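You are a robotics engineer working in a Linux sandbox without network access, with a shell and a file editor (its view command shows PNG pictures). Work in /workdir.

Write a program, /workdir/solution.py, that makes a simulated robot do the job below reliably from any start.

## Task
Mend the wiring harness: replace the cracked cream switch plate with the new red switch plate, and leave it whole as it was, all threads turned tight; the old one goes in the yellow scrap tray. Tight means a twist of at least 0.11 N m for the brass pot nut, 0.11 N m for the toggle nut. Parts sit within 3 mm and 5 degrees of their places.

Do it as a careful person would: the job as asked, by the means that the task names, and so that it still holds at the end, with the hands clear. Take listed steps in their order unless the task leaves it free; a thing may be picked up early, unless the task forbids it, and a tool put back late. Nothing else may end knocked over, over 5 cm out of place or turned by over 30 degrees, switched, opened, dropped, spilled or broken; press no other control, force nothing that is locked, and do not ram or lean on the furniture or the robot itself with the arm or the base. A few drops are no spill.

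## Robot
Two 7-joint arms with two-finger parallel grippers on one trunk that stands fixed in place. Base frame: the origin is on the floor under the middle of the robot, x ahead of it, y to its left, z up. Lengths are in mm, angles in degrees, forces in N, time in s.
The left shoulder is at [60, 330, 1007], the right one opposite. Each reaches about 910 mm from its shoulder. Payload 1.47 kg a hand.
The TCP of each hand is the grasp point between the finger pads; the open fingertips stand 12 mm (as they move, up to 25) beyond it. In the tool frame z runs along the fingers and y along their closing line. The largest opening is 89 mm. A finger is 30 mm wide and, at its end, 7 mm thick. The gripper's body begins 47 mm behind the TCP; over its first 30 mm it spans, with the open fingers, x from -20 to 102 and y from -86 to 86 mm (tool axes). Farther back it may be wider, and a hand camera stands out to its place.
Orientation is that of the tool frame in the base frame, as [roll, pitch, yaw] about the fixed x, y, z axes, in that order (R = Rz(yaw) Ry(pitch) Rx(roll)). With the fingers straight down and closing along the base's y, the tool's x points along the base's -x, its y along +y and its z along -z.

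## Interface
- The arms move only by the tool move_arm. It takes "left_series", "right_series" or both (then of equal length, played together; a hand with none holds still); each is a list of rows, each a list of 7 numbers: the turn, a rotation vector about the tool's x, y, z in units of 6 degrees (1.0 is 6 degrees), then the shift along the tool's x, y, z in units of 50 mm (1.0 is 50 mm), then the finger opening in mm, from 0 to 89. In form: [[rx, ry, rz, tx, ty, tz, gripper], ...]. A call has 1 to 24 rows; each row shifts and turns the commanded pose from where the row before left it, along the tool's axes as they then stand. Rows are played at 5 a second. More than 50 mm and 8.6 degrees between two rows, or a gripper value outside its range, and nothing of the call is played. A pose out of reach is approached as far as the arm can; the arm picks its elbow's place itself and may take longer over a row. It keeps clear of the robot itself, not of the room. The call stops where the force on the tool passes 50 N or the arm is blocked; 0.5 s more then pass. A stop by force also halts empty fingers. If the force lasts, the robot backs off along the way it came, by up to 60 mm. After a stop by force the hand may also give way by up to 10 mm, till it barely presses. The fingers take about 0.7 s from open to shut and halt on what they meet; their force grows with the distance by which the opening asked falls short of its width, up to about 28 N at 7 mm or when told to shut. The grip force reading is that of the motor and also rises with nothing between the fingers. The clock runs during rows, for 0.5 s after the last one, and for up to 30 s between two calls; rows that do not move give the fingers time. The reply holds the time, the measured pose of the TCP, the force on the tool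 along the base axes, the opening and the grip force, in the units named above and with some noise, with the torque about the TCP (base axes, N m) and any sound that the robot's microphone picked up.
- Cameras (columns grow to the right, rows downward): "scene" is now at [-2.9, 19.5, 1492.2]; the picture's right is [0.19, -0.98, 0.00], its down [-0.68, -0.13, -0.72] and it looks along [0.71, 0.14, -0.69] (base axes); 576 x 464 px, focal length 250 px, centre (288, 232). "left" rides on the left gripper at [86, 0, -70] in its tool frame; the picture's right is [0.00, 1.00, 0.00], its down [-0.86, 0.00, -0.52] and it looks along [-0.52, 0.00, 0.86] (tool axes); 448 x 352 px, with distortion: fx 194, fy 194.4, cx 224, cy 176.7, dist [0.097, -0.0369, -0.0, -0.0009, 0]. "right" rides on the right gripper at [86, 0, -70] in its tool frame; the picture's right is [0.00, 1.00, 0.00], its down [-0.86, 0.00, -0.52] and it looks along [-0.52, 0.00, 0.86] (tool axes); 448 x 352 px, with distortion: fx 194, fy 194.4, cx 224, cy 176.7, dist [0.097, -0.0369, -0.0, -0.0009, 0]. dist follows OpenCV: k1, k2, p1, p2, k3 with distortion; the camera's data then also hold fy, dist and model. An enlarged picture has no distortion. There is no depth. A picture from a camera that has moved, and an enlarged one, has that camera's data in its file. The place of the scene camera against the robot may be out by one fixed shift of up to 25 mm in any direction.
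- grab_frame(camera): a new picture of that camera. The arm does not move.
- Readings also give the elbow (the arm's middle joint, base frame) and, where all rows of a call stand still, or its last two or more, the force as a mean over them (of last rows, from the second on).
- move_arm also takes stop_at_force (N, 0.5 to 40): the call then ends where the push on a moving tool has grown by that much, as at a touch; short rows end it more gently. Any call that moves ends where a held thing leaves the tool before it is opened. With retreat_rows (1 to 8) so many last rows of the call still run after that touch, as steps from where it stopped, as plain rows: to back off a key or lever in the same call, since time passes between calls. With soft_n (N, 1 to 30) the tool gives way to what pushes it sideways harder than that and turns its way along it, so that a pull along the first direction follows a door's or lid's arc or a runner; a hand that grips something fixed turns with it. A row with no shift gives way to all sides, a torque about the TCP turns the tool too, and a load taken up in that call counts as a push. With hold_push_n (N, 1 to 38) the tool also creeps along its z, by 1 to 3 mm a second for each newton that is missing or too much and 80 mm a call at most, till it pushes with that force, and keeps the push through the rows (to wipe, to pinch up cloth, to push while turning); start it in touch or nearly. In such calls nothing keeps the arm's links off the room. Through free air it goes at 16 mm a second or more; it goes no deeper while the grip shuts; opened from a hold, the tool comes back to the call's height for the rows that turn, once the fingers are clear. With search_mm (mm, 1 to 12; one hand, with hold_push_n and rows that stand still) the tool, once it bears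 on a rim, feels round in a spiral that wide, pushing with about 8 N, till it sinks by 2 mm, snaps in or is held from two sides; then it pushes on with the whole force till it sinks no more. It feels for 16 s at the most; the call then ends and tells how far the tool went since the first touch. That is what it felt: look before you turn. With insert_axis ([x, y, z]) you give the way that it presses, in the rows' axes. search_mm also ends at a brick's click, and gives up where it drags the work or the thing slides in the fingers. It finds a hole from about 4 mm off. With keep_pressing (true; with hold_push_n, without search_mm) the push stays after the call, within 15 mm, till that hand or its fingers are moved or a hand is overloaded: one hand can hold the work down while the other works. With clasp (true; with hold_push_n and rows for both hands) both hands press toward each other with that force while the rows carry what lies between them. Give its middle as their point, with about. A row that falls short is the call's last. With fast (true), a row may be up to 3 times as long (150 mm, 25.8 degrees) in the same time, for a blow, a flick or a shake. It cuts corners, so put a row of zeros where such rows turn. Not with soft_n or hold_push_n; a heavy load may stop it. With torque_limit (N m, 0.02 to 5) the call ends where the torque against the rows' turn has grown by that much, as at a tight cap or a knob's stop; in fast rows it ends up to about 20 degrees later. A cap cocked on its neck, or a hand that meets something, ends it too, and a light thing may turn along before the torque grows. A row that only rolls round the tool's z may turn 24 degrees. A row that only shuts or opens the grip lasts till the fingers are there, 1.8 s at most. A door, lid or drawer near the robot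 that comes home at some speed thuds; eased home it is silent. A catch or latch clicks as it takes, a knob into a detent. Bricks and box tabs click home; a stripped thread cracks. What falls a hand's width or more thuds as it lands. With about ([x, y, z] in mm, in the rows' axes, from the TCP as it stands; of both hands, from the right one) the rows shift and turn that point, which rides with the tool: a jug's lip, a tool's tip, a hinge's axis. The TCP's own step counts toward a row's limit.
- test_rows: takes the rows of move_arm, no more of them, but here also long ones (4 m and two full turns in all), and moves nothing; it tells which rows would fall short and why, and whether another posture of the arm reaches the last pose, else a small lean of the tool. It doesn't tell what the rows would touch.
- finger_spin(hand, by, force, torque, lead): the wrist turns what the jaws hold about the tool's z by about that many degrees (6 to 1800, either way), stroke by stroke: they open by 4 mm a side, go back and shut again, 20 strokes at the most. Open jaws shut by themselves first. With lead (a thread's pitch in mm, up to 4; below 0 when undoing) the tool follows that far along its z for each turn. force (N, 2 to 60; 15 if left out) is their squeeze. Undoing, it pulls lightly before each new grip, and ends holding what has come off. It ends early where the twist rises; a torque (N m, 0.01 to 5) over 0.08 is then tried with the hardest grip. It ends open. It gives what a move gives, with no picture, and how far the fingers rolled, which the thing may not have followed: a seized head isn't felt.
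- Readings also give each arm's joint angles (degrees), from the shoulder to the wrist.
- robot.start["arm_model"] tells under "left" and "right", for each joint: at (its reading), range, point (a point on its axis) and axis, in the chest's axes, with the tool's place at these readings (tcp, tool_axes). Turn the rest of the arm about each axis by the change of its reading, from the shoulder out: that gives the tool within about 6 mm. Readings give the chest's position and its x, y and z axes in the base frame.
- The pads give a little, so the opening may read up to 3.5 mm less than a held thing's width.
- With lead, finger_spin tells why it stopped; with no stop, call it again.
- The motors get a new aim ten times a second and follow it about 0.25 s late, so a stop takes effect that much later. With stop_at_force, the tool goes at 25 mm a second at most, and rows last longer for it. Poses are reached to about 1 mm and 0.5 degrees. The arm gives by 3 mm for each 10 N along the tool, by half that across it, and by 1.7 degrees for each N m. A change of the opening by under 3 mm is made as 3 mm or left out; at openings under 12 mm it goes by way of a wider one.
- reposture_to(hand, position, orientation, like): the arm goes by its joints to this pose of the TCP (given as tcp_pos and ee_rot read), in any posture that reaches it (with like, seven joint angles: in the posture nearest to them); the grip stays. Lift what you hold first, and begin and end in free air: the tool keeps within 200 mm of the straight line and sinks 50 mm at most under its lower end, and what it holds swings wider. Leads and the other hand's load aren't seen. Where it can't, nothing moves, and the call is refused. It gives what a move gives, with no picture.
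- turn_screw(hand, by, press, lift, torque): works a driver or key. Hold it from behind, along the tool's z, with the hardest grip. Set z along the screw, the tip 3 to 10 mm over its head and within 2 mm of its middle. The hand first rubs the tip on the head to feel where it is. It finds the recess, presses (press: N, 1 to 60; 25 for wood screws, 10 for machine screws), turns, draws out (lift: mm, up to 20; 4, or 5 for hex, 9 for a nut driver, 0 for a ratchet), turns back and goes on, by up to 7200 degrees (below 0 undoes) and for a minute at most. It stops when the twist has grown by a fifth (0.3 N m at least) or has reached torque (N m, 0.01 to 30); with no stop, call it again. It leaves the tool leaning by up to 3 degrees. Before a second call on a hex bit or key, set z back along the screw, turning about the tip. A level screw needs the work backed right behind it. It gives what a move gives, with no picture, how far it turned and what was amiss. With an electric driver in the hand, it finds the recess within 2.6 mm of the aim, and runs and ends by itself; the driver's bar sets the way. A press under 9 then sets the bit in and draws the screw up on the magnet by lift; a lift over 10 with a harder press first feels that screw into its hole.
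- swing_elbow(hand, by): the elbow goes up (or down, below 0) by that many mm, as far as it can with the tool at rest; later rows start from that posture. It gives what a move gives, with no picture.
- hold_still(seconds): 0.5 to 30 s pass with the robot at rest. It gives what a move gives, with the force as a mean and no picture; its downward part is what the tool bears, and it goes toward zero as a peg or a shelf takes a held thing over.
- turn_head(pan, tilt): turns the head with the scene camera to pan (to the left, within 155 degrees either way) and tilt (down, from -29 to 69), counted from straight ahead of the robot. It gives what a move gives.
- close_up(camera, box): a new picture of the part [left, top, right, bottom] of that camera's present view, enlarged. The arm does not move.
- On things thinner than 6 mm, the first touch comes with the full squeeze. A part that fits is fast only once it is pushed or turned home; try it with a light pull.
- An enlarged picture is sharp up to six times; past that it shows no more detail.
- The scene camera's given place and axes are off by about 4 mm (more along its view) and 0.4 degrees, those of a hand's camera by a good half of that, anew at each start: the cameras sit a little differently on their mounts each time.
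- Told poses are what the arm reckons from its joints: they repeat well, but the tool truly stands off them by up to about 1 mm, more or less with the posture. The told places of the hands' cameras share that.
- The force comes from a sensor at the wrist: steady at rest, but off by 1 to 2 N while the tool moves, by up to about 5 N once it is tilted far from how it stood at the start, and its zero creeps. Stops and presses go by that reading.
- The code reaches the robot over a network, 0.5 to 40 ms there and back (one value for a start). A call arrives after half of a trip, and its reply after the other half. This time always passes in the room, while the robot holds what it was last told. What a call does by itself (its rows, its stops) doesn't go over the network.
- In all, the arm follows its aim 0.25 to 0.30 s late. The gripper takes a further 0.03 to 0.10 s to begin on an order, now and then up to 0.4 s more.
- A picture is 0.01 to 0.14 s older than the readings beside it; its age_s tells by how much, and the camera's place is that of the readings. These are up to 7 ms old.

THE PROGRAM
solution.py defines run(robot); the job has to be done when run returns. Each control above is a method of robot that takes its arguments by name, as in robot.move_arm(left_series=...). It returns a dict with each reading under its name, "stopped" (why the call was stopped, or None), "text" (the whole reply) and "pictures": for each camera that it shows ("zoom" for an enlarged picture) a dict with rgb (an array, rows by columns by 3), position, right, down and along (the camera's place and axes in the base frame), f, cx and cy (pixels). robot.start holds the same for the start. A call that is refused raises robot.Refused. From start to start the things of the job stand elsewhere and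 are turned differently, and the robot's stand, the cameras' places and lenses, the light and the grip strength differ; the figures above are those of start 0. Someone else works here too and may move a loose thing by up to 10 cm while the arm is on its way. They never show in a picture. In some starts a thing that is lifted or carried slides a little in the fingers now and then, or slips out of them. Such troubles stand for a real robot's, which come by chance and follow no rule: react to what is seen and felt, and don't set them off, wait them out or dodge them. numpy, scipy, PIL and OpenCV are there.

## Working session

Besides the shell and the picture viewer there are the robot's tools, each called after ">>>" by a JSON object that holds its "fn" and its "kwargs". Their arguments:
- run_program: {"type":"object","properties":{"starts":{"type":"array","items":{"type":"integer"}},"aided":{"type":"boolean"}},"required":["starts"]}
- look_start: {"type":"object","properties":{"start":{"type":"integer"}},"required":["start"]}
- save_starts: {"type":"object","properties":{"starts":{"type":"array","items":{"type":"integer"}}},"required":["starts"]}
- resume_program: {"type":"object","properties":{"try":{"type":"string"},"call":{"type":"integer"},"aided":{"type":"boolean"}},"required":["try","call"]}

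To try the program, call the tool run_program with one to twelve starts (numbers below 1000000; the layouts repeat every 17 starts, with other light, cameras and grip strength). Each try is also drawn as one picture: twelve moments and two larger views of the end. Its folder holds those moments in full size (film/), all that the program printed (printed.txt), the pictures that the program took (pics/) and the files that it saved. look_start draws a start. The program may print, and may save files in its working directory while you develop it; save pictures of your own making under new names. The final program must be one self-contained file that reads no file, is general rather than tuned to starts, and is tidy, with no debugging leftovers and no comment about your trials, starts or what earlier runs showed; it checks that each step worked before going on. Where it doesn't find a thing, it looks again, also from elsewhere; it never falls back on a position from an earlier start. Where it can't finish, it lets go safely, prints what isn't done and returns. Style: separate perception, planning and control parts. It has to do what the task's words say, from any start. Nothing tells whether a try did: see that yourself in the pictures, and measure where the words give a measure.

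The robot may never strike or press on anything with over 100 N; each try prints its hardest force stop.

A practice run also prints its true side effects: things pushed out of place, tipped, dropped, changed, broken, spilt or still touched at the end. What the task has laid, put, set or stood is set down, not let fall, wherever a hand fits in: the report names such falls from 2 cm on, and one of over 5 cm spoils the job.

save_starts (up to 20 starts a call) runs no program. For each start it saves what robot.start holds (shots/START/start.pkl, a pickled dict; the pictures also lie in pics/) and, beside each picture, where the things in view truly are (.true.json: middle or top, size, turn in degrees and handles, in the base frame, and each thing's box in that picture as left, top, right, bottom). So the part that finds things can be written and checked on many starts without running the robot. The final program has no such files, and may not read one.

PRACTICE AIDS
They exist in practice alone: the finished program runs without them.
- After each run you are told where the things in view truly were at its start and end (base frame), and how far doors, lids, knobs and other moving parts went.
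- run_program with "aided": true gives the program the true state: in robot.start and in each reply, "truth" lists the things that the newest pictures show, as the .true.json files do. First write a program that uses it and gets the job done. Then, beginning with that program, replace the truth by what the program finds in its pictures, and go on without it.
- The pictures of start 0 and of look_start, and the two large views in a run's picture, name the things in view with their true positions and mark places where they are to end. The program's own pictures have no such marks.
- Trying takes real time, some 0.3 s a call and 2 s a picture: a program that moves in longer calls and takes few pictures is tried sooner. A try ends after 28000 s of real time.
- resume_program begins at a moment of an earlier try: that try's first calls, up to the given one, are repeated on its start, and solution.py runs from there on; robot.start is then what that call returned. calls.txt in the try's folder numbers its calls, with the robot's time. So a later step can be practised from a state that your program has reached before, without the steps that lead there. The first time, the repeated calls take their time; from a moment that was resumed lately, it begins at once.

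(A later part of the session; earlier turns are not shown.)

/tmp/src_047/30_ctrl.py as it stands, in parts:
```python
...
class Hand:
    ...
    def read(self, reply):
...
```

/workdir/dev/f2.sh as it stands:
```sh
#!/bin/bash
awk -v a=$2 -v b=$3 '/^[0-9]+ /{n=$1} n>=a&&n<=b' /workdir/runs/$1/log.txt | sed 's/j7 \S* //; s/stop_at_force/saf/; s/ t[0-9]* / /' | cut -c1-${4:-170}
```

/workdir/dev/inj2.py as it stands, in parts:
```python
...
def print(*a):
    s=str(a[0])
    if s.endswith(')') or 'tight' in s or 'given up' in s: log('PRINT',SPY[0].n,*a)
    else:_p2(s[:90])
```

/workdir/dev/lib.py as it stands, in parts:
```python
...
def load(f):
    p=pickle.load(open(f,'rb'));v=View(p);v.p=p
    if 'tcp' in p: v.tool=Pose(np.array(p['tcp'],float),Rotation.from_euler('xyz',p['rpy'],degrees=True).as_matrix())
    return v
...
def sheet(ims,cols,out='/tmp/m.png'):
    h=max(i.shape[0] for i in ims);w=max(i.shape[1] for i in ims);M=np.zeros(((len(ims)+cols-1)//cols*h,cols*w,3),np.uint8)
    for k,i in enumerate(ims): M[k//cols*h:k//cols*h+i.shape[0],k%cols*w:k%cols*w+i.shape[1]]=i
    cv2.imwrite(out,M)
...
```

```bash
cd /workdir; cat dev/lib.py; grep TRUTH runs/050_start9/log.txt | grep -o 'harhol\S*' | tail -3; grep TRUTH runs/050_start9/log.txt | grep -o 'tognut\S*' | uniq | tail -12 | tr '\n' ' '; grep 'SEE sight_post\|SEE view_holder' runs/050_start9/log.txt | tail -3; ls runs/050_start9/*.jpg | tail -8; echo; dev/f2.sh 050_start2 598 645 200
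```

```text
import pickle,glob,sys,json,time
for _f in sorted(glob.glob('/workdir/src/[012]*.py')): exec(open(_f).read())
np.set_printoptions(precision=2,suppress=True,linewidth=200)
def load(f):
    p=pickle.load(open(f,'rb'));v=View(p);v.p=p
    if 'tcp' in p: v.tool=Pose(np.array(p['tcp'],float),Rotation.from_euler('xyz',p['rpy'],degrees=True).as_matrix())
    return v
def draw(v,items,sc=2,text=''):
    im=cv2.resize(v.rgb[...,::-1].astype(np.uint8),None,fx=sc,fy=sc,interpolation=cv2.INTER_CUBIC)
    for shape,pose in items:
        _,px,_=v.edge_lines(shape,pose,5/sc+2)
        for p,s in zip(px,v.shows(px)): cv2.circle(im,tuple(int(x) for x in np.clip(((p+.5)*sc-.5)*16,-1e5,1e5)),12,(0,255,0) if s else (255,0,255),-1,cv2.LINE_AA,4)
    cv2.putText(im,text,(3,14),0,0.45,(0,255,255),1)
    return im
def sheet(ims,cols,out='/tmp/m.png'):
    h=max(i.shape[0] for i in ims);w=max(i.shape[1] for i in ims);M=np.zeros(((len(ims)+cols-1)//cols*h,cols*w,3),np.uint8)
    for k,i in enumerate(ims): M[k//cols*h:k//cols*h+i.shape[0],k%cols*w:k%cols*w+i.shape[1]]=i
    cv2.imwrite(out,M)
HS={0:(590,-10),3:(590,-10),1:(440,-10),2:(540,-110),5:(540,-110),8:(540,-110),4:(490,-60),6:(640,-60),7:(490,-110),16:(490,-110),9:(640,-10),10:(540,-60),11:(590,-60),12:(540,-10),13:(440,-110),14:(590,-160),15:(490,40)}
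def calib(vs,sh,H):
    ms=[fit(v,sh,best_of(scan(v,sh,[H],8,1)).pose,[3,3,3,.3,.3,1]).pose for v in vs]
    H0=Pose(np.mean([m.pos for m in ms],axis=0),ms[0].axes)
    H0=Pose(H0.pos,yawed(H0.yaw))
    s0=np.mean([v.tool.local(m.pos)-v.tool.local(H0.pos) for v,m in zip(vs,ms)],axis=0)*[1,1,0]
    def split(c): return H0.nudged([*c[:3],0,0,c[3]]),Pose(s0).nudged([c[4],c[5],0,*c[6:]])
    def poses(c):
        h,s=split(c);return [v.tool.carrying(s).carrying(h.seen_from(v.tool)) for v in vs]
    c=align(vs,sh,poses,[3,3,3,1,3,3,.3,.3,.2],4)
    return split(c)
def corrected(v,shift):
    v.eye=v.tool.carrying(v.eye.seen_from(v.tool).seen_from(shift));return v
import re,os
def loadc(d,n):
    v=load('%s/p%04d.pkl'%(d,n));e=pickle.load(open('%s/e%04d.pkl'%(d,n),'rb'))
    v.eye=Pose(*e['eye'])
    if e['tool']: v.tool=Pose(*e['tool'])
    v.free=np.unpackbits(e['free'])[:v.free.size].reshape(v.free.shape)
    v.n=n;v.d=d
    return v
def sees(d,who):
    out=[];n=None
    for ln in open(d+'/log.txt'):
        m=re.match(r'(\d+) pic',ln)
        if m: n=int(m[1])
        m=re.match(r'  SEE (\w+) (\w+) \[([^\]]*)\] yaw (\S+) \[([^\]]*)\] q(\S+)',ln)
        if m and m[1]==who: out.append((n,np.array(m[3].split(),float),float(m[4]),float(m[6])))
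    return out
def truth_near(v,p,r=12):
    c=[t for t in v.p['truth'] or [] if 'centre' in t and np.linalg.norm(np.array(t['centre'][:2])-p[:2])<r and any(k in t['name'] for k in('knob','nut','washer'))]
    return c
def fitc(v,c,r,z):
    x=np.array([c[0],c[1],r])
    for w in (5,4,2.5,2,2):
        a=np.linspace(0,2*np.pi,120,endpoint=False)
        f=lambda x:v.project(np.c_[x[0]+x[2]*np.cos(a),x[1]+x[2]*np.sin(a),np.full(120,z)])
        px=f(x);t=unit(np.roll(px,-1,0)-np.roll(px,1,0));nm=t[:,::-1]*[1,-1]
        o=v.nearest_edges(px,nm,w);ok=np.isfinite(o)
        J=np.stack([((f(x+0.01*e)-px)*nm).sum(1)/.01 for e in np.eye(3)],1)
        s=np.zeros(3)
        for _ in range(5):
            W=1/(1+((o[ok]-J[ok]@s)/(0.4*w))**2)
            s=np.linalg.lstsq(J[ok]*W[:,None],o[ok]*W,rcond=None)[0]
        x=x+s
    return x
KINDS={k.name:k for k in (KNOB,WASHER,POT_NUT,TOGGLE_NUT)}
def loadl(f):
    d=pickle.load(open(f,'rb'));vs=[]
    for w in d['views']:
        v=View(dict(rgb=w['rgb'],position=w['eye'][0],right=w['eye'][1][:,0],down=w['eye'][1][:,1],along=w['eye'][1][:,2],f=w['f'],cx=w['c'][0]+.5,cy=w['c'][1]+.5))
        v.free=np.unpackbits(w['free'])[:v.free.size].reshape(v.free.shape);vs.append(v)
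    kind=KINDS[d['kind']];key={'knob':'knob','washer':'washer','brass pot nut':'pot nut','toggle nut':'toggle nut'}[kind.name]
    T=[t for t in d['truth'] if 'centre' in t and key in t['name'] and np.linalg.norm((np.array(t['centre'])-d['foot'])[:2])<26]
    return vs,kind,d['foot'],(T[0] if T else None)
def crop(v,items,c,half=24,size=200,text=''):
    px=v.project(np.array(c,float));w=half/v.pixel_size(np.array(c,float));s=size/(2*w)
    M=np.array([[s,0,size/2-s*px[0]],[0,s,size/2-s*px[1]]])
    im=cv2.warpAffine(v.rgb[...,::-1].astype(np.uint8),M,(size,size),flags=cv2.INTER_CUBIC)
    for sh,pose in items:
        for q in v.edge_lines(sh,pose,5/s)[1]:
            q=M@[*q,1];cv2.circle(im,(int(q[0]*16),int(q[1]*16)),8,(0,255,0),-1,cv2.LINE_AA,4)
    cv2.putText(im,text,(2,12),0,0.4,(0,0,255),1);return im
harhol[640,-11,935]/-90/0
harhol[640,-10,935]/-90/0
harhol[640,-11,935]/-90/0
tognut[640,46,954]/21/0 tognut[640,46,963]/21/0 tognut[640,46,953]/13/0 tognut[639,45,966]/14/0 tognut[639,45,984]/14/0 tognut[639,46,990]/14/0 tognut[639,46,989]/14/0 tognut[578,-78,990]/-76/0 tognut[578,-78,931]/-76/0 tognut[578,-78,912]/-76/0 tognut[578,-78,908]/-76/0 tognut[578,-78,903]/-68/0   SEE sight_post search [639.7  -11.3  943.84] yaw 90.2 [0. 0. 0.] q0.91
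  SEE sight_post search [639.85 -11.03 943.84] yaw 90.2 [0. 0. 0.] q0.88
  SEE sight_post search [639.39 -11.29 943.84] yaw 90.2 [0. 0. 0.] q0.88
runs/050_start9/v0580.jpg
runs/050_start9/v0592.jpg
runs/050_start9/v0604.jpg
runs/050_start9/v0610.jpg
runs/050_start9/v0627.jpg
runs/050_start9/v0636.jpg
runs/050_start9/v0645.jpg
runs/050_start9/v0654.jpg

598 r3  [646.9, -426.6, 990.0] [-179.9, -0.3, 87.9] F [-0.2, -0.3, -0.1] Tz -0.01 op 26.7 0.0
599 r2  [646.6, -426.5, 1007.4] [-179.9, -0.3, 87.9] F [-0.5, -0.5, 0.1] Tz 0.0 op 26.7 0.0
600 r3  [647.1, -481.1, 1031.7] [-179.9, 0.2, 90.2] F [-0.3, -0.2, 0.1] Tz 0.01 op 88.4 0.0
601 pic right
     TRUTH potnut[548,-487,902]/-25/0
  ALIKE 601 6s [ 644 -374  903]/0/0.89 [ 654 -454  903]/29/0.82 [ 591 -385  903]/29/0.73 [ 599 -434  903]/29/0.72 [ 600 -464  904]/59/0.72 [ 564 -456  936]/29/0.61
602 r21  [644.9, -375.7, 1008.1] [-179.9, 0.2, -68.9] F [-0.3, -0.3, 0.2] Tz 0.0 op 88.4 0.1
603 pic right
604 r11  [644.9, -375.2, 1008.0] [-180.0, 0.1, 11.1] F [-0.3, -0.6, 0.2] Tz 0.0 op 88.4 0.1
605 pic right
  LOC 605 brass pot nut [ 644.04 -375.01  910.07] tilt 37 dir -34 q0.55
606 r14  [653.0, -451.0, 1008.1] [-179.9, 0.1, -92.6] F [-0.7, -0.6, 0.2] Tz 0.0 op 88.4 0.1
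607 pic right
608 r12  [652.9, -450.3, 1007.9] [-180.0, 0.0, -12.4] F [-0.5, -0.3, 0.3] Tz 0.01 op 88.4 0.1
609 pic right
  LOC 609 brass pot nut [ 653.65 -453.29  901.95] tilt 1 dir -35 q0.90
610 r14  [653.9, -453.8, 1007.8] [179.8, 0.1, 87.7] F [-0.5, -0.4, 0.2] Tz -0.01 op 27.3 0.1
611 r10 {'saf': 5.0} [653.7, -453.6, 961.8] [179.7, 0.1, 87.6] F [-0.5, -0.6, 0.3] Tz 0.01 op 27.3 0.2
612 r2  [653.7, -453.7, 961.4] [179.8, 0.1, 87.6] F [-0.8, -0.6, 0.1] Tz 0.0 op 27.3 0.0
613 r reposture_to  [653.8, -453.7, 961.4] [179.8, 0.1, 87.6] F [-0.5, -0.4, 0.3] Tz 0.01 op 27.3 0.2
614 r12 {'saf': 3.0} [653.8, -453.6, 932.9] [179.9, 0.1, 87.6] F [-0.9, -0.3, 0.5] Tz 0.01 op 27.3 0.0
     >> stopped in row 12 (right hand): touch
PRINT 614 put back a brass pot nut: the fingers do not get down round the brass pot nut
615 r1  [653.8, -453.6, 932.9] [179.8, 0.1, 87.6] F [-0.5, -0.4, 0.1] Tz 0.01 op 35.1 0.0
616 r3  [653.3, -453.5, 963.2] [179.8, 0.1, 87.6] F [-0.5, -0.4, -0.2] Tz 0.01 op 35.1 0.0
617 r3  [653.4, -453.2, 1007.1] [179.8, 0.1, 87.6] F [-0.4, -0.4, 0.2] Tz 0.0 op 35.1 0.1
618 r13  [653.4, -453.2, 1007.1] [180.0, 0.0, -2.2] F [-0.5, -0.2, 0.1] Tz 0.01 op 27.3 0.1
619 r10 {'saf': 5.0} [653.4, -453.6, 959.4] [180.0, 0.0, -2.1] F [-0.3, -0.3, 0.2] Tz 0.01 op 27.3 0.0
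620 pic right
  SEE sight_part search [ 653.44 -453.16  899.58] yaw 0.0 [0. 0. 0.] q0.94
621 r2  [653.4, -453.7, 959.5] [180.0, 0.0, -2.1] F [-0.3, -0.4, 0.3] Tz 0.01 op 27.3 0.1
622 r reposture_to  [653.4, -453.7, 959.5] [180.0, 0.0, -2.1] F [-0.5, -0.4, 0.2] Tz 0.01 op 27.3 0.0
623 r11 {'saf': 3.0} [653.6, -453.1, 933.0] [180.0, 0.0, -2.1] F [-0.7, -0.4, 0.7] Tz 0.0 op 27.3 0.0
     >> stopped in row 11 (right hand): touch
PRINT 623 put back a brass pot nut: the fingers do not get down round the brass pot nut
624 r1  [653.5, -453.1, 932.9] [180.0, 0.0, -2.1] F [-0.5, -0.3, 0.0] Tz 0.0 op 35.1 0.1
625 r3  [653.4, -454.0, 963.3] [180.0, 0.0, -2.1] F [-0.7, -0.2, 0.2] Tz 0.01 op 35.1 0.1
626 r3  [653.2, -453.1, 1007.0] [180.0, 0.0, -2.1] F [-0.5, -0.2, 0.1] Tz 0.01 op 35.1 0.1
627 r18  [653.1, -453.3, 1007.3] [-180.0, 0.2, 132.9] F [-0.4, -0.4, 0.0] Tz 0.01 op 27.3 0.0
628 r10 {'saf': 5.0} [653.3, -453.2, 959.4] [180.0, 0.2, 132.8] F [-0.4, -0.4, 0.4] Tz 0.02 op 27.3 0.1
629 pic right
  SEE sight_part search [ 653.45 -453.06  900.18] yaw 0.0 [0. 0. 0.] q0.88
630 r2  [653.4, -453.1, 959.8] [180.0, 0.2, 132.8] F [-0.3, -0.2, 0.3] Tz 0.01 op 27.3 0.1
631 r reposture_to  [653.4, -453.1, 959.8] [180.0, 0.2, 132.8] F [-0.5, -0.4, 0.1] Tz 0.01 op 27.3 0.0
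632 r11 {'saf': 3.0} [653.3, -453.1, 932.9] [180.0, 0.1, 132.8] F [-0.7, -0.6, 0.9] Tz 0.0 op 27.3 0.1
     >> stopped in row 11 (right hand): touch
PRINT 632 put back a brass pot nut: the fingers do not get down round the brass pot nut
633 r1  [653.3, -453.0, 932.9] [180.0, 0.2, 132.8] F [-0.4, -0.1, 0.3] Tz -0.01 op 35.1 0.0
634 r3  [653.3, -453.4, 962.7] [179.9, 0.2, 132.8] F [-0.6, -0.1, 0.0] Tz 0.01 op 35.1 0.0
635 r3  [652.8, -453.0, 1007.3] [179.9, 0.2, 132.8] F [-0.4, -0.2, 0.2] Tz 0.01 op 35.1 0.1
636 r13  [654.2, -453.1, 1006.9] [180.0, 0.0, 42.9] F [-0.6, -0.4, 0.1] Tz 0.0 op 27.3 0.0
637 r10 {'saf': 5.0} [653.4, -453.3, 959.9] [180.0, 0.0, 42.9] F [-0.5, -0.4, 0.2] Tz 0.01 op 27.3 0.2
638 pic right
  SEE sight_part search [ 653.8  -453.23  899.93] yaw 0.0 [0. 0. 0.] q0.93
639 r2  [653.5, -453.3, 960.2] [180.0, 0.0, 42.9] F [-0.4, -0.4, 0.2] Tz 0.01 op 27.3 0.1
640 r reposture_to  [653.5, -453.3, 960.1] [180.0, 0.0, 42.9] F [-0.5, -0.4, 0.3] Tz 0.01 op 27.3 0.1
641 r11 {'saf': 3.0} [653.6, -453.0, 933.0] [180.0, 0.0, 42.9] F [-0.7, -0.2, 0.9] Tz -0.01 op 27.3 0.9
     >> stopped in row 11 (right hand): touch
PRINT 641 put back a brass pot nut: the fingers do not get down round the brass pot nut
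642 r1  [653.6, -453.0, 932.9] [180.0, 0.0, 42.9] F [-0.5, -0.3, 0.1] Tz 0.0 op 35.1 0.1
643 r3  [653.6, -453.3, 962.8] [180.0, 0.0, 42.9] F [-0.7, -0.4, 0.1] Tz 0.0 op 35.1 0.1
644 r3  [653.8, -453.0, 1006.7] [180.0, 0.0, 42.9] F [-0.3, -0.3, 0.2] Tz 0.0 op 35.1 0.1
645 r7  [653.8, -453.5, 1006.9] [179.9, 0.1, 87.8] F [-0.5, -0.4, 0.0] Tz 0.0 op 27.3 0.0
```

```bash
cd /workdir; cat src/10_geom.py src/00_head.py
```

```text
# ======================================================================================================
# Geometry
# ======================================================================================================

UP = np.array([0.0, 0.0, 1.0])
SHOULDERS = {"left": np.array([60.0, 330.0, 1007.0]), "right": np.array([60.0, -330.0, 1007.0])}
ARM_LENGTH = 649.0                  # shoulder to wrist centre, stretched
WRIST_BACK, WRIST_SIDE = 247.0, 76.0  # wrist centre behind and beside the TCP
WIDE_OPEN = 89.0


def turn(vector):
    """The rotation matrix of a rotation vector in degrees."""
    return Rotation.from_rotvec(np.radians(vector)).as_matrix()


def turn_vector(matrix):
    return np.degrees(Rotation.from_matrix(matrix).as_rotvec())


def yawed(degrees):
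    return turn([0.0, 0.0, degrees])


def wrap(degrees, period=360.0):
    return (degrees + period / 2) % period - period / 2


def unit(vector):
    return vector / np.linalg.norm(vector, axis=-1, keepdims=True)


def at(xy, z):
    return np.array([xy[0], xy[1], z], float)


def box(xs, ys, zs):
    return np.array(list(itertools.product(xs, ys, zs)), float)


def bearing(vector):
    return math.degrees(math.atan2(vector[1], vector[0]))


def tipped(heading, tilt):
    """Axes whose z leans toward a heading."""
    return yawed(heading) @ turn([0.0, tilt, 0.0])


def downward(heading, lean=0.0):
    """Tool axes with the fingers down and the camera looking along a heading, leant about the closing line."""
    return tipped(heading, lean) @ np.diag([-1.0, 1.0, -1.0])


def heading_of(axes):
    return bearing(axes[:, 1]) - 90.0


def lean_of(axes):
    return math.degrees(math.asin(axes[2, 0]))


def tip_length(opening):
    """How far the fingertips stand beyond the TCP: the fingers swing on 55 mm links."""
    return math.sqrt(55.0 ** 2 - (opening / 2 - 9.0) ** 2) - 30.0


def reach_margin(side, position, axes):
    """How much farther the arm could stretch at this pose of the TCP."""
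    wrist = position - WRIST_BACK * axes[:, 2] - SHOULDERS[side]
    along = wrist @ axes[:, 2]
    across = np.linalg.norm(wrist - along * axes[:, 2])
    return ARM_LENGTH - math.hypot(across - WRIST_SIDE, along)


def wrist_roll(side, position, heading):
    """About how far the wrist is rolled clockwise from the middle of its range."""
    return wrap(bearing(position - SHOULDERS[side]) - heading - 180.0)


def within_reach(side, position, axes, margin=15.0):
    """The position, drawn toward the shoulder as far as needed."""
    position = np.array(position, float)
    inward = unit(at(SHOULDERS[side] - position, 0.0))
    while reach_margin(side, position, axes) < margin:
        position += 2.0 * inward
    return position


@dataclass
class Pose:
    pos: np.ndarray
    axes: np.ndarray = field(default_factory=lambda: np.eye(3))

    def place(self, points):
        """From the thing's own frame to the outer one."""
        return self.pos + np.asarray(points, float) @ self.axes.T

    def local(self, points):
        return (np.asarray(points, float) - self.pos) @ self.axes

    def carrying(self, inner):
        return Pose(self.place(inner.pos), self.axes @ inner.axes)

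    def seen_from(self, frame):
        return Pose(frame.local(self.pos), frame.axes.T @ self.axes)

    def inverse(self):
        return Pose(np.zeros(3)).seen_from(self)

    def raised(self, height):
        return Pose(self.pos + height * UP, self.axes)

    def turned(self, degrees):
        return Pose(self.pos, self.axes @ yawed(degrees))

    def nudged(self, change):
        """Shifted and turned along and about its own axes."""
        return Pose(self.place(change[:3]), self.axes @ turn(change[3:]))

    @property
    def yaw(self):
        return bearing(self.axes[:, 0])

    @property
    def tilt(self):
        return math.degrees(math.acos(np.clip(self.axes[2, 2], -1.0, 1.0)))
"""Replaces the cracked switch plate of a wiring harness with the new one.

Lengths are in mm, angles in degrees, forces in N, torques in N m; places are in the robot's base frame.
The file has four parts: geometry, perception, control and planning.
"""
import itertools
import math
from dataclasses import dataclass, field

import cv2
import numpy as np
from scipy import ndimage
from scipy.spatial import ConvexHull
from scipy.spatial.transform import Rotation


class Fault(Exception):
    """A step did not work."""
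```

```bash
cd /workdir; python3 -c "
exec(open('dev/lib.py').read())
ims=[cv2.imread(f) for f in ('runs/050_start9/v0627.jpg','runs/050_start9/v0610.jpg','runs/050_start2/v0620.jpg','runs/050_start2/v0629.jpg')]
v=load('runs/050_start9/p0612.pkl');ims.append(v.rgb[...,::-1].astype(np.uint8));print([(t['name'],t['centre']) for t in v.p['truth'] if 'centre' in t])
v=load('runs/050_start2/p0601.pkl');ims.append(v.rgb[...,::-1].astype(np.uint8));print([(t['name'],t['centre']) for t in v.p['truth'] if 'centre' in t])
sheet(ims,3)"; grep PRINT runs/050_start2/log.txt | cut -c1-120
```

```text
[('new red switch plate', [640.0, -11.0, 943.0]), ('black dress washer', [640.0, -10.0, 946.0]), ('black dress washer', [639.0, -65.0, 946.0]), ('dome knob', [699.0, -323.0, 909.0]), ('brass pot nut', [646.0, -128.0, 902.0]), ('dome knob', [648.0, -322.0, 909.0]), ('toggle nut', [578.0, -78.0, 903.0]), ('cracked cream switch plate', [682.0, 176.0, 905.0]), ('peg board', [702.0, -188.0, 910.0]), ('harness holder', [640.0, -11.0, 935.0]), ('plate rest', [752.0, -9.0, 907.0]), ('water beaker', [950.0, -120.0, 960.0]), ('old bridge plate', [890.0, -300.0, 906.0]), ('yellow scrap tray', [683.0, 174.0, 912.0]), ('dull control plate', [890.0, 80.0, 901.0])]
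[('new red switch plate', [562.0, -259.0, 943.0]), ('black dress washer', [562.0, -258.0, 946.0]), ('black dress washer', [559.0, -312.0, 946.0]), ('brass pot nut', [548.0, -487.0, 902.0]), ('dome knob', [603.0, -461.0, 909.0]), ('brass pot nut', [654.0, -453.0, 902.0]), ('dome knob', [552.0, -468.0, 909.0]), ('toggle nut', [533.0, -524.0, 903.0]), ('cracked cream switch plate', [600.0, 81.0, 905.0]), ('peg board', [623.0, -403.0, 910.0]), ('old bridge plate', [790.0, -400.0, 906.0]), ('pliers', [772.0, -620.0, 908.0]), ('harness holder', [562.0, -258.0, 935.0]), ('cross screwdriver', [880.0, -620.0, 915.0]), ('cleaner start key', [913.0, -395.0, 940.0])]
PRINT 28 take off a knob: (up 22)
PRINT 61 take off a knob: (up 5)
PRINT 136 take off a brass pot nut: (up 15)
PRINT 217 take off a brass pot nut: (up 6)
PRINT 294 take off a toggle nut: (up 14)
PRINT 306 take off a toggle nut: it is caught
PRINT 314 take off a toggle nut: the bench is not bare there
PRINT 320 take off a toggle nut: the bench is not bare there
PRINT 326 take off a toggle nut: the bench is not bare there
PRINT 365 take off a washer: (up 11)
PRINT 404 take off a washer: (up 13)
PRINT 424 take off a washer: the bench is not bare there
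PRINT 430 take off a washer: the bench is not bare there
PRINT 517 put back a washer: (over 13)
PRINT 564 put back a washer: (over 19)
PRINT 614 put back a brass pot nut: the fingers do not get down round the brass pot nut
PRINT 623 put back a brass pot nut: the fingers do not get down round the brass pot nut
PRINT 632 put back a brass pot nut: the fingers do not get down round the brass pot nut
PRINT 641 put back a brass pot nut: the fingers do not get down round the brass pot nut
PRINT 660 put back a brass pot nut: the bench is not bare there
PRINT 670 put back a brass pot nut: (over 10)
PRINT 677 Not done: put back a brass pot nut; put back a brass pot nut; put back a toggle nut; put b
```

View /tmp/m.png

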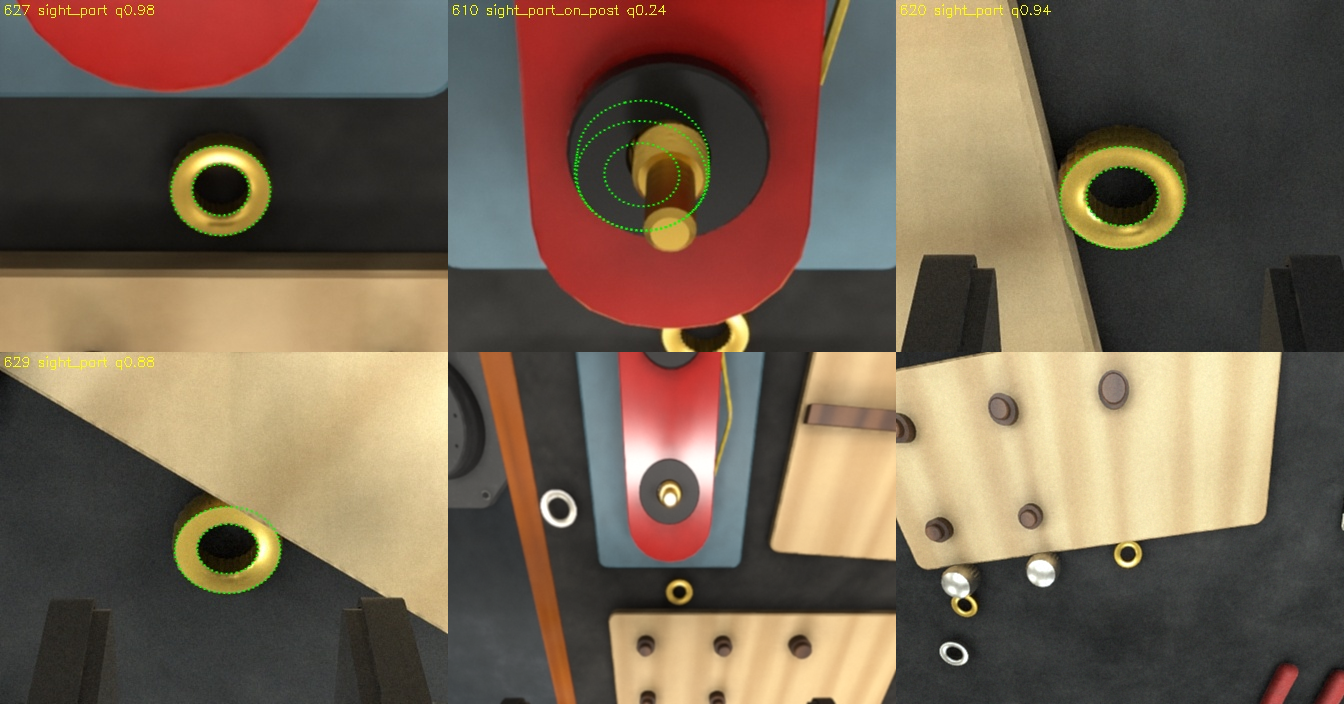

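```bash
cd /workdir; cat dev/mock.py | head -60; head -30 runs/050_start9/log.txt | cut -c1-200; grep -n "PRINT" runs/050_start{1,4,6,10,13}/log.txt | grep -v '(up\|(over\|tight with' | cut -c1-150
```

```text
import sys,pickle,json,runpy,os,numpy as np,math
from scipy.spatial.transform import Rotation as Rot
class Refused(Exception):pass
class Mock:
    Refused=Refused
    def __init__(s,n):
        s.start=pickle.load(open(f'/workdir/shots/{n}/start.pkl','rb'))
        s.start['truth']=json.load(open(f'/workdir/shots/{n}/pics/000_scene.true.json'))['things']
        s.st={k:v for k,v in s.start.items() if k not in('pictures',)};s.st['pictures']={};s.st['text']='';s.t=0
    def move_arm(s,left_series=None,right_series=None,**kw):
        s.st['stopped']=None
        for h,rows in(('left',left_series),('right',right_series)):
            if not rows:continue
            assert 1<=len(rows)<=24
            p=np.array(s.st[h+'_tcp_pos']);R=Rot.from_euler('xyz',s.st[h+'_ee_rot'],degrees=True).as_matrix();j=list(s.st[h+'_joint angles'])
            sh=np.array([60,330 if h=='left' else -330]);b0=math.degrees(math.atan2(*(p[:2]-sh)[::-1]));sg=1 if h=='right' else -1
            for i,r in enumerate(rows):
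                rv=np.array(r[:3])*6;t=np.array(r[3:6])*50
                if np.linalg.norm(t)>50 or np.linalg.norm(rv)>(24 if np.abs(rv[:2]).max()<1e-6 else 8.6) or not 0<=r[6]<=89: raise Refused(str(r))
                p=p+R@t;R=R@Rot.from_rotvec(np.radians(rv)).as_matrix();j[6]+=sg*rv[2]
                s.st[h+'_opening']=r[6] or 17;s.st[h+'_finger_force']=0 if r[6] else 28;s.st['clock']+=.2
                if 'stop_at_force' in kw and i>=len(rows)//2: s.st['stopped']='touch';break
            j[6]+=sg*(math.degrees(math.atan2(*(p[:2]-sh)[::-1]))-b0)
            if abs(j[6])>175: print('J7',h,j[6])
            s.st[h+'_tcp_pos']=[float(x) for x in p.round(2)];s.st[h+'_ee_rot']=[float(x) for x in Rot.from_matrix(R).as_euler('xyz',degrees=True).round(3)];s.st[h+'_joint angles']=[float(x) for x in j];s.st['clock']+=.5
        return dict(s.st)
    def reposture_to(s,hand,position,orientation,like):
        s.st[hand+'_tcp_pos']=position;s.st[hand+'_ee_rot']=orientation;s.st['clock']+=.75;s.st['stopped']=None;return dict(s.st)
    def close_up(s,**kw): return dict(pictures={'zoom':s.start['pictures'][kw['camera']]},text='',stopped=None)
    def __getattr__(s,n): return lambda **kw: dict(s.st)
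os.makedirs('/tmp/mock',exist_ok=True);os.chdir('/tmp/mock')
m=Mock(int(sys.argv[1]));runpy.run_path('/workdir/solution.py')['run'](m);print('mock ok',m.st['clock'])
1 pic left
     TRUTH domkno[640,-10,964]/-90/0 domkno[640,-64,964]/-90/0 drewas[640,-10,946]/-90/0 drewas[640,-64,946]/-90/0 harhol[640,-10,935]/-90/0 pegboa[702,-188,910]/-90/0 scrtra[683,174,912]/-84/0 swipla
2 pic right
STEP 2 find the things
3 l13  t3 [279.7, 340.4, 1200.3] [-179.8, -0.2, -90.1] j7 -82.0 F [0.1, -0.1, -0.1] Tz 0.0 op 88.8 0.0
4 r13  t6 [279.8, -340.3, 1200.4] [179.8, 0.1, 90.1] j7 -74.5 F [-0.5, -0.3, 0.5] Tz -0.01 op 88.8 0.0
5 r turn_head {'pan': 0, 'tilt': 45} t7 [279.8, -340.2, 1200.1] [179.9, 0.1, 90.1] j7 -74.5 F [0.1, 0.1, 0.0] Tz 0.0 op 88.8 0.0
6 pic scene
  SEE find search [652.83 -11.37 944.2 ] yaw 89.4 [0. 0. 0.] q0.84
  SEE find search [694.43 174.6  902.79] yaw 6.4 [ 0.  0. -0.] q0.91
  SEE find search [733.67  -8.35 920.83] yaw 86.0 [ 0.  0. -0.] q0.70
7 r14  t12 [640.6, -17.9, 1030.0] [179.8, -0.2, 89.6] j7 -63.5 F [-0.4, -0.1, 0.3] Tz 0.0 op 88.8 0.0
     TRUTH plares[752,-9,907]/-94/0
8 pic right
     TRUTH potnut[640,-10,951]/-90/0 potnut[640,-64,951]/-90/0
  SEE view_holder find_oblong [639.84  -9.56 944.6 ] yaw 90.0 [ 0.  0. -0.] q0.95
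9 r24  t17 [636.8, -11.5, 1030.5] [-179.8, -0.1, -90.2] j7 110.9 F [0.2, 0.4, 0.2] Tz 0.0 op 88.8 0.1
10 pic right
  SEE view_holder find_oblong [640.76 -12.08 944.8 ] yaw 90.0 [ 0.  0. -0.] q0.97
11 r24  t23 [636.2, -11.7, 1030.1] [179.9, -0.1, 90.0] j7 -63.8 F [-0.2, 0.2, 0.1] Tz 0.0 op 88.8 0.0
12 pic right
     TRUTH potnut[640,-64,951]/-90/0
  SEE view_holder find_oblong [639.8   -9.78 943.99] yaw 90.0 [ 0.  0. -0.] q0.95
13 r2  t25 [636.5, -10.8, 1011.7] [180.0, 0.0, 89.9] j7 -63.8 F [-0.2, 0.0, 0.3] Tz 0.0 op 0.0 21.6
14 r24 {'stop_at_force': 2.0} t29 [636.2, -11.2, 997.1] [-179.9, 0.0, 89.9] j7 -64.0 F [0.0, 0.1, 0.7] Tz 0.01 op 0.0 22.1
     >> stopped in row 16 (right hand): touch
15 r2  t30 [636.7, -11.6, 1006.8] [-179.9, 0.1, 89.9] j7 -63.9 F [-0.3, 0.0, -0.4] Tz 0.0 op 0.0 21.4
16 r2  t30 [636.7, -11.4, 1007.2] [-179.9, 0.0, 89.9] j7 -63.9 F [-0.4, -0.2, -0.2] Tz 0.0 op 0.0 22.1
  SEE find search [ 716.41 -191.55  906.39] yaw 0.2 [0. 0. 0.] q0.96
17 r6  t32 [704.6, -191.6, 1032.1] [180.0, 0.0, 90.0] j7 -80.5 F [-0.3, -0.1, 0.3] Tz 0.0 op 88.8 0.1
runs/050_start1/log.txt:224:PRINT 152 take off a brass pot nut: it is caught
runs/050_start1/log.txt:334:PRINT 229 take off a brass pot nut: it is caught
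runs/050_start1/log.txt:450:PRINT 308 take off a toggle nut: it is caught
runs/050_start1/log.txt:801:PRINT 518 put back a washer: (beside)
runs/050_start1/log.txt:912:PRINT 583 put back a brass pot nut: it is caught
runs/050_start1/log.txt:1075:PRINT 691 put back a brass pot nut: it is caught
runs/050_start1/log.txt:1227:PRINT 795 put back a toggle nut: it slipped out of the fingers
runs/050_start1/log.txt:1439:PRINT 948 put back a knob: the knob is not to be found
runs/050_start1/log.txt:1504:PRINT 999 put back a knob: the knob is not to be found
runs/050_start1/log.txt:1506:PRINT 1000 put back a knob: given up
runs/050_start1/log.txt:1508:PRINT 1001 put back a knob: given up
runs/050_start1/log.txt:1510:PRINT 1002 put back a knob: given up
runs/050_start1/log.txt:1515:PRINT 1005 Not done: put back a knob; put back a knob
runs/050_start4/log.txt:446:PRINT 306 take off a toggle nut: it is caught
runs/050_start4/log.txt:565:PRINT 381 take off a washer: the fingers closed to 30.0 mm where 26 mm were expected
runs/050_start4/log.txt:744:PRINT 489 put back a washer: (beside)
runs/050_start4/log.txt:854:PRINT 557 put back a washer: (beside)
runs/050_start4/log.txt:943:PRINT 606 put back a brass pot nut: (beside)
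runs/050_start4/log.txt:967:PRINT 624 put back a brass pot nut: the fingers closed to 24.3 mm where 17 mm were expected
runs/050_start4/log.txt:1209:PRINT 783 put back a brass pot nut: it is caught
runs/050_start4/log.txt:1251:PRINT 800 put back a brass pot nut: the holder is not to be seen
runs/050_start4/log.txt:1254:PRINT 801 put back a brass pot nut: it slipped out of the fingers
runs/050_start4/log.txt:1333:PRINT 864 put back a brass pot nut: the brass pot nut is not to be found
runs/050_start4/log.txt:1409:PRINT 926 put back a brass pot nut: the brass pot nut is not to be found
runs/050_start4/log.txt:1415:PRINT 930 Not done: put back a brass pot nut; put back a toggle nut; put back a knob; put back a kno
runs/050_start6/log.txt:121:PRINT 76 take off a knob: it is caught
runs/050_start6/log.txt:470:PRINT 311 take off a toggle nut: it is caught
runs/050_start6/log.txt:489:PRINT 320 take off a toggle nut: something is in the way
runs/050_start6/log.txt:495:PRINT 322 take off a toggle nut: something is in the way
runs/050_start6/log.txt:505:PRINT 327 take off a toggle nut: something is in the way
runs/050_start6/log.txt:515:PRINT 331 take off a toggle nut: something is in the way
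runs/050_start6/log.txt:533:PRINT 341 Not done: take off a toggle nut; take off a washer; take off a washer; lay the old plate i
runs/050_start10/log.txt:902:PRINT 585 put back a brass pot nut: (beside)
runs/050_start10/log.txt:1084:PRINT 709 put back a brass pot nut: the fingers closed to 0.0 mm where 17 mm were expected
runs/050_start10/log.txt:1286:PRINT 844 put back a toggle nut: it slipped out of the fingers
runs/050_start10/log.txt:1636:PRINT 1069 Done.
runs/050_start13/log.txt:338:PRINT 232 take off a brass pot nut: it is caught
runs/050_start13/log.txt:349:PRINT 237 take off a brass pot nut: something is in the way
runs/050_start13/log.txt:355:PRINT 239 take off a brass pot nut: it slipped out of the fingers
runs/050_start13/log.txt:418:PRINT 286 take off a brass pot nut: the brass pot nut is not to be found
runs/050_start13/log.txt:480:PRINT 331 take off a brass pot nut: the brass pot nut is not to be found
runs/050_start13/log.txt:485:PRINT 334 Not done: take off a brass pot nut; take off a toggle nut; take off a washer; take off a w
```

```bash
cd /workdir; dev/f2.sh 050_start6 60 80 190; echo ----; dev/f2.sh 050_start1 146 156 190; echo ---; dev/f2.sh 050_start10 690 712 190; sed -n 30,36p runs/050_start9/log.txt | cut -c1-160; grep "SEE" runs/050_start9/log.txt | grep -i "tray\|plate" | head
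```

```text
60 r2  [639.1, -60.4, 989.9] [179.7, -0.1, 90.3] F [1.1, -0.6, 0.2] Tz 0.02 op 18.9 27.9
     >> heard: pop
     TRUTH domkno[639,-60,972]/-90/0
61 r4  [638.9, -60.4, 998.9] [180.0, -0.1, 90.3] F [-0.3, 0.1, -0.3] Tz 0.01 op 18.9 27.9
     TRUTH domkno[639,-60,981]/-90/0
62 r1  [638.9, -60.3, 999.2] [180.0, -0.1, 90.3] F [-0.3, 0.1, 0.0] Tz 0.01 op 23.3 0.0
     TRUTH domkno[640,-60,965]/-89/0
63 r1  [638.9, -60.3, 1000.6] [180.0, -0.1, 90.3] F [-0.2, -0.1, -0.3] Tz 0.01 op 23.3 0.1
64 r1  [639.0, -60.1, 999.5] [180.0, -0.1, 90.3] F [-0.1, -0.3, -0.2] Tz 0.01 op 0.0 22.6
     TRUTH domkno[639,-60,965]/-89/0
PRINT 64 take off a knob: (up 11)
65 r1  [639.0, -60.1, 999.5] [180.0, -0.1, 90.3] F [0.1, -0.3, -0.1] Tz 0.01 op 0.0 22.3
66 r1  [639.0, -60.1, 999.5] [180.0, -0.1, 90.3] F [-0.3, -0.1, -0.4] Tz 0.01 op 8.1 0.1
67 r1  [638.8, -60.5, 1006.5] [180.0, -0.1, 90.3] F [-0.2, 0.0, -0.4] Tz 0.01 op 8.1 0.0
68 r2  [638.8, -60.4, 1006.7] [180.0, -0.1, 90.3] F [-0.3, 0.0, -0.6] Tz 0.01 op 8.1 0.1
69 r2  [638.6, -69.9, 1006.9] [180.0, -0.1, 90.3] F [-0.5, 0.2, -0.4] Tz 0.01 op 88.4 0.1
70 pic right
  SEE sight_part_on_post search [638.64 -60.67 956.07] yaw 0.0 [ 0.17  0.22 -0.  ] q0.86
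71 r2  [638.5, -60.8, 1006.5] [-179.9, -0.1, 90.3] F [-0.2, 0.3, -0.4] Tz 0.02 op 29.2 0.1
72 r reposture_to  [638.7, -61.0, 1007.8] [180.0, -0.1, 90.3] F [-0.1, 0.1, -0.3] Tz 0.01 op 29.2 0.1
73 r8 {'saf': 3.0} [638.7, -60.4, 984.0] [-179.9, -0.1, 90.3] F [-0.3, -0.2, 0.0] Tz 0.01 op 29.2 0.1
74 r7 {'saf': 2.0} [638.7, -60.9, 977.2] [180.0, -0.1, 90.3] F [-0.5, 0.0, -0.4] Tz 0.01 op 29.2 0.0
75 r1  [639.1, -61.0, 977.2] [180.0, -0.1, 90.3] F [2.0, 0.1, -0.6] Tz 0.01 op 18.9 27.9
76 r6 {'saf': 8.0} [639.2, -60.8, 985.1] [180.0, -0.1, 90.3] F [1.2, 0.2, 0.6] Tz 0.01 op 18.9 27.5
     >> stopped in row 6 (right hand): touch
     TRUTH domkno[639,-60,974]/-89/0
PRINT 76 take off a knob: it is caught
77 r1  [639.2, -60.8, 985.1] [180.0, -0.1, 90.3] F [1.0, 0.0, 1.0] Tz 0.01 op 18.9 27.5
78 r3  [638.7, -60.9, 1006.3] [-179.9, -0.1, 90.3] F [-0.4, -0.2, -0.7] Tz 0.01 op 18.9 27.6
     TRUTH domkno[638,-61,995]/-89/0
79 r2  [638.8, -60.9, 1006.5] [180.0, -0.1, 90.3] F [-0.5, 0.0, -0.9] Tz 0.0 op 18.9 27.9
80 r10  [699.3, -379.5, 1006.5] [-179.9, -0.1, 90.3] F [-0.3, 0.0, -0.7] Tz 0.01 op 18.9 28.0
     TRUTH domkno[699,-379,995]/-89/0
----
146 r3  [438.8, -63.0, 1007.3] [179.9, -0.1, 105.1] F [0.4, 0.1, 0.1] Tz 0.0 op 26.4 0.0
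147 r2  [438.9, -62.9, 1007.0] [179.9, -0.1, 105.1] F [0.4, 0.1, 0.2] Tz 0.0 op 26.4 0.2
148 r reposture_to  [438.9, -62.9, 1007.1] [179.9, -0.1, 105.1] F [0.4, 0.1, 0.1] Tz 0.0 op 26.4 0.2
149 r9 {'saf': 3.0} [438.8, -62.7, 980.6] [180.0, -0.1, 105.1] F [0.4, 0.1, 0.3] Tz 0.0 op 26.4 0.0
150 r7 {'saf': 2.0} [439.4, -62.6, 974.0] [180.0, -0.1, 105.1] F [0.5, 0.2, 0.2] Tz 0.0 op 26.4 0.1
151 r1  [439.2, -62.6, 973.9] [180.0, -0.1, 105.1] F [-0.2, 0.1, 0.3] Tz 0.0 op 15.6 27.0
152 r6 {'saf': 8.0} [439.2, -62.7, 973.9] [180.0, -0.1, 105.0] F [0.8, 0.4, 0.3] Tz -0.01 op 15.6 27.2
     >> stopped in row 4 (right hand): touch
PRINT 152 take off a brass pot nut: it is caught
153 r1  [439.2, -62.7, 973.9] [180.0, -0.1, 105.1] F [0.8, 0.5, 0.3] Tz -0.01 op 15.6 26.0
154 r3  [439.4, -63.3, 1004.5] [180.0, -0.1, 105.0] F [0.3, 0.1, -0.1] Tz 0.0 op 15.6 27.2
     TRUTH drewas[437,-64,946]/-91/0 drewas[438,-11,946]/-91/0 harhol[438,-11,935]/-91/0 potnut[438,-11,951]/-91/0 potnut[440,-65,986]/-7/1 swipla[438,-11,943]/-91/0 tognut[439,45,947]/-91/0
155 r2  [439.1, -62.6, 1007.5] [180.0, -0.1, 105.1] F [0.3, 0.2, 0.0] Tz 0.0 op 15.6 26.0
     TRUTH potnut[440,-64,989]/-7/1
156 r9  [542.0, -328.8, 1006.9] [-179.9, 0.0, 90.2] F [0.4, 0.3, 0.1] Tz 0.0 op 15.6 27.2
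     TRUTH potnut[542,-330,989]/-22/0
---
690 r1  [538.5, -114.1, 975.2] [-179.9, -0.2, 124.4] F [-0.5, 0.4, -0.1] Tz -0.01 op 25.2 0.1
691 r1  [538.1, -114.1, 975.2] [-179.7, -0.2, 124.3] F [-2.1, -1.8, 0.4] Tz -0.04 op 15.9 27.5
692 r1  [537.8, -113.8, 975.1] [-179.9, 0.2, 120.4] F [-1.0, -0.1, 0.0] Tz 0.16 op 15.9 27.9
     TRUTH potnut[538,-115,951]/9/180
693 r1  [537.9, -113.7, 975.1] [-179.9, 0.2, 116.9] F [-1.2, 0.3, 0.1] Tz 0.13 op 15.9 27.9
     TRUTH drewas[539,-60,946]/-91/0 potnut[538,-115,951]/6/180
694 r1  [537.9, -113.7, 975.1] [-179.9, 0.2, 112.6] F [-0.4, 0.3, -0.1] Tz 0.13 op 15.9 27.9
     TRUTH potnut[538,-115,951]/3/180
695 r1  [537.8, -113.7, 975.1] [-179.9, 0.2, 108.9] F [-0.8, 0.0, 0.2] Tz 0.18 op 15.9 28.1
     TRUTH potnut[538,-115,951]/0/180
696 r1  [537.8, -113.6, 975.1] [-179.9, 0.2, 104.7] F [-0.7, 0.0, 0.0] Tz 0.25 op 15.9 28.0
     TRUTH potnut[538,-115,951]/-3/180
697 r1  [537.8, -113.6, 975.1] [-179.9, 0.2, 104.2] F [-0.6, 0.7, -0.2] Tz -0.02 op 25.2 0.0
698 r2  [538.3, -113.5, 975.2] [180.0, 0.0, 149.4] F [-0.5, 0.2, 0.0] Tz -0.01 op 25.2 0.0
PRINT 698 brass pot nut: tight with 0.22 N m
699 r3  [538.5, -113.5, 1004.8] [179.9, 0.0, 149.4] F [-0.5, 0.2, -0.2] Tz -0.01 op 25.2 0.1
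700 r2  [538.1, -113.5, 1007.3] [179.9, 0.0, 149.3] F [-0.7, 0.4, -0.2] Tz -0.02 op 25.2 0.0
STEP 700 put back a brass pot nut
701 r9  [542.3, -425.4, 1007.1] [180.0, 0.2, 89.5] F [-0.7, 0.4, 0.3] Tz -0.02 op 28.1 0.2
702 r10 {'saf': 5.0} [542.2, -425.1, 960.1] [180.0, 0.2, 89.6] F [-0.7, 0.3, -0.1] Tz -0.01 op 28.1 0.1
     TRUTH potnut[542,-424,903]/-25/0
703 pic right
     TRUTH potnut[542,-424,902]/-25/0
  SEE sight_part search [ 542.86 -424.41  900.61] yaw 0.0 [0. 0. 0.] q0.94
704 r2  [542.3, -425.1, 960.6] [180.0, 0.3, 89.6] F [-0.7, 0.3, 0.5] Tz -0.01 op 28.1 0.1
     TRUTH potnut[503,-356,902]/-35/0
705 r reposture_to  [542.3, -425.1, 960.5] [180.0, 0.2, 89.6] F [-0.7, 0.0, 0.3] Tz -0.01 op 28.1 0.1
706 r11 {'saf': 3.0} [543.0, -424.3, 928.7] [180.0, 0.2, 89.6] F [-0.7, 0.5, 0.1] Tz -0.01 op 28.1 0.1
707 r7 {'saf': 2.0} [543.1, -424.4, 925.8] [180.0, 0.2, 89.6] F [-0.5, 0.5, 0.4] Tz -0.01 op 25.2 0.2
     >> stopped in row 5 (right hand): touch
708 r1  [542.8, -424.3, 926.9] [179.9, 0.2, 89.6] F [-0.4, 0.4, 0.5] Tz -0.02 op 28.1 0.0
709 r1  [542.8, -424.3, 926.9] [179.9, 0.2, 89.6] F [-0.5, 0.4, 0.4] Tz -0.02 op 0.0 21.6
PRINT 709 put back a brass pot nut: the fingers closed to 0.0 mm where 17 mm were expected
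710 r1  [542.8, -424.3, 926.9] [179.9, 0.2, 89.6] F [-0.7, 0.5, 0.2] Tz -0.02 op 8.0 0.1
711 r3  [542.9, -424.4, 957.0] [179.9, 0.2, 89.6] F [-1.0, 0.5, 0.5] Tz -0.02 op 8.0 0.1
712 r3  [543.2, -424.4, 1007.6] [179.9, 0.2, 89.6] F [-0.5, 0.6, 0.5] Tz -0.02 op 8.0 0.0
17 r6  t32 [704.6, -191.6, 1032.1] [180.0, 0.0, 90.0] j7 -80.5 F [-0.3, -0.1, 0.3] Tz 0.0 op 88.8 0.1
18 pic right
  SEE find_peg_board find_oblong [ 701.27 -189.43  907.84] yaw 0.0 [ 0.  0. -0.] q0.95
STEP 18 take off a knob
19 r5  t34 [639.8, -74.4, 1006.6] [-179.9, 0.0, 90.1] j7 -68.8 F [0.0, 0.3, 0.2] Tz 0.0 op 28.8 0.0
20 pic right
  SEE sight_post search [640.2  -10.99 943.84] yaw 90.0 [ 0.  0. -0.] q0.80
  SEE pick_plate search [639.59 -10.3  943.87] yaw 90.4 [-0.11 -0.01  0.  ] q0.83
  SEE find_tray search [682.35 174.78 899.84] yaw 6.4 [ 0.  0. -0.] q0.98
  SEE sight_plate find_oblong [681.58 176.04 903.2 ] yaw -173.7 [ 0.19 -1.39  0.  ] q0.95
  SEE sight_plate find_oblong [727.41  -7.4  914.37] yaw 87.2 [1.58 1.   0.01] q0.94
  SEE pick_plate search [726.32  -8.17 916.05] yaw 86.1 [-0.04  0.01 -0.  ] q0.96
  SEE sight_holder_past_plate search [639.66 -10.59 943.84] yaw 90.2 [0. 0. 0.] q0.84
  SEE sight_plate find_oblong [640.41 -11.62 942.94] yaw 90.4 [-0.25  0.02 -0.  ] q0.96
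```

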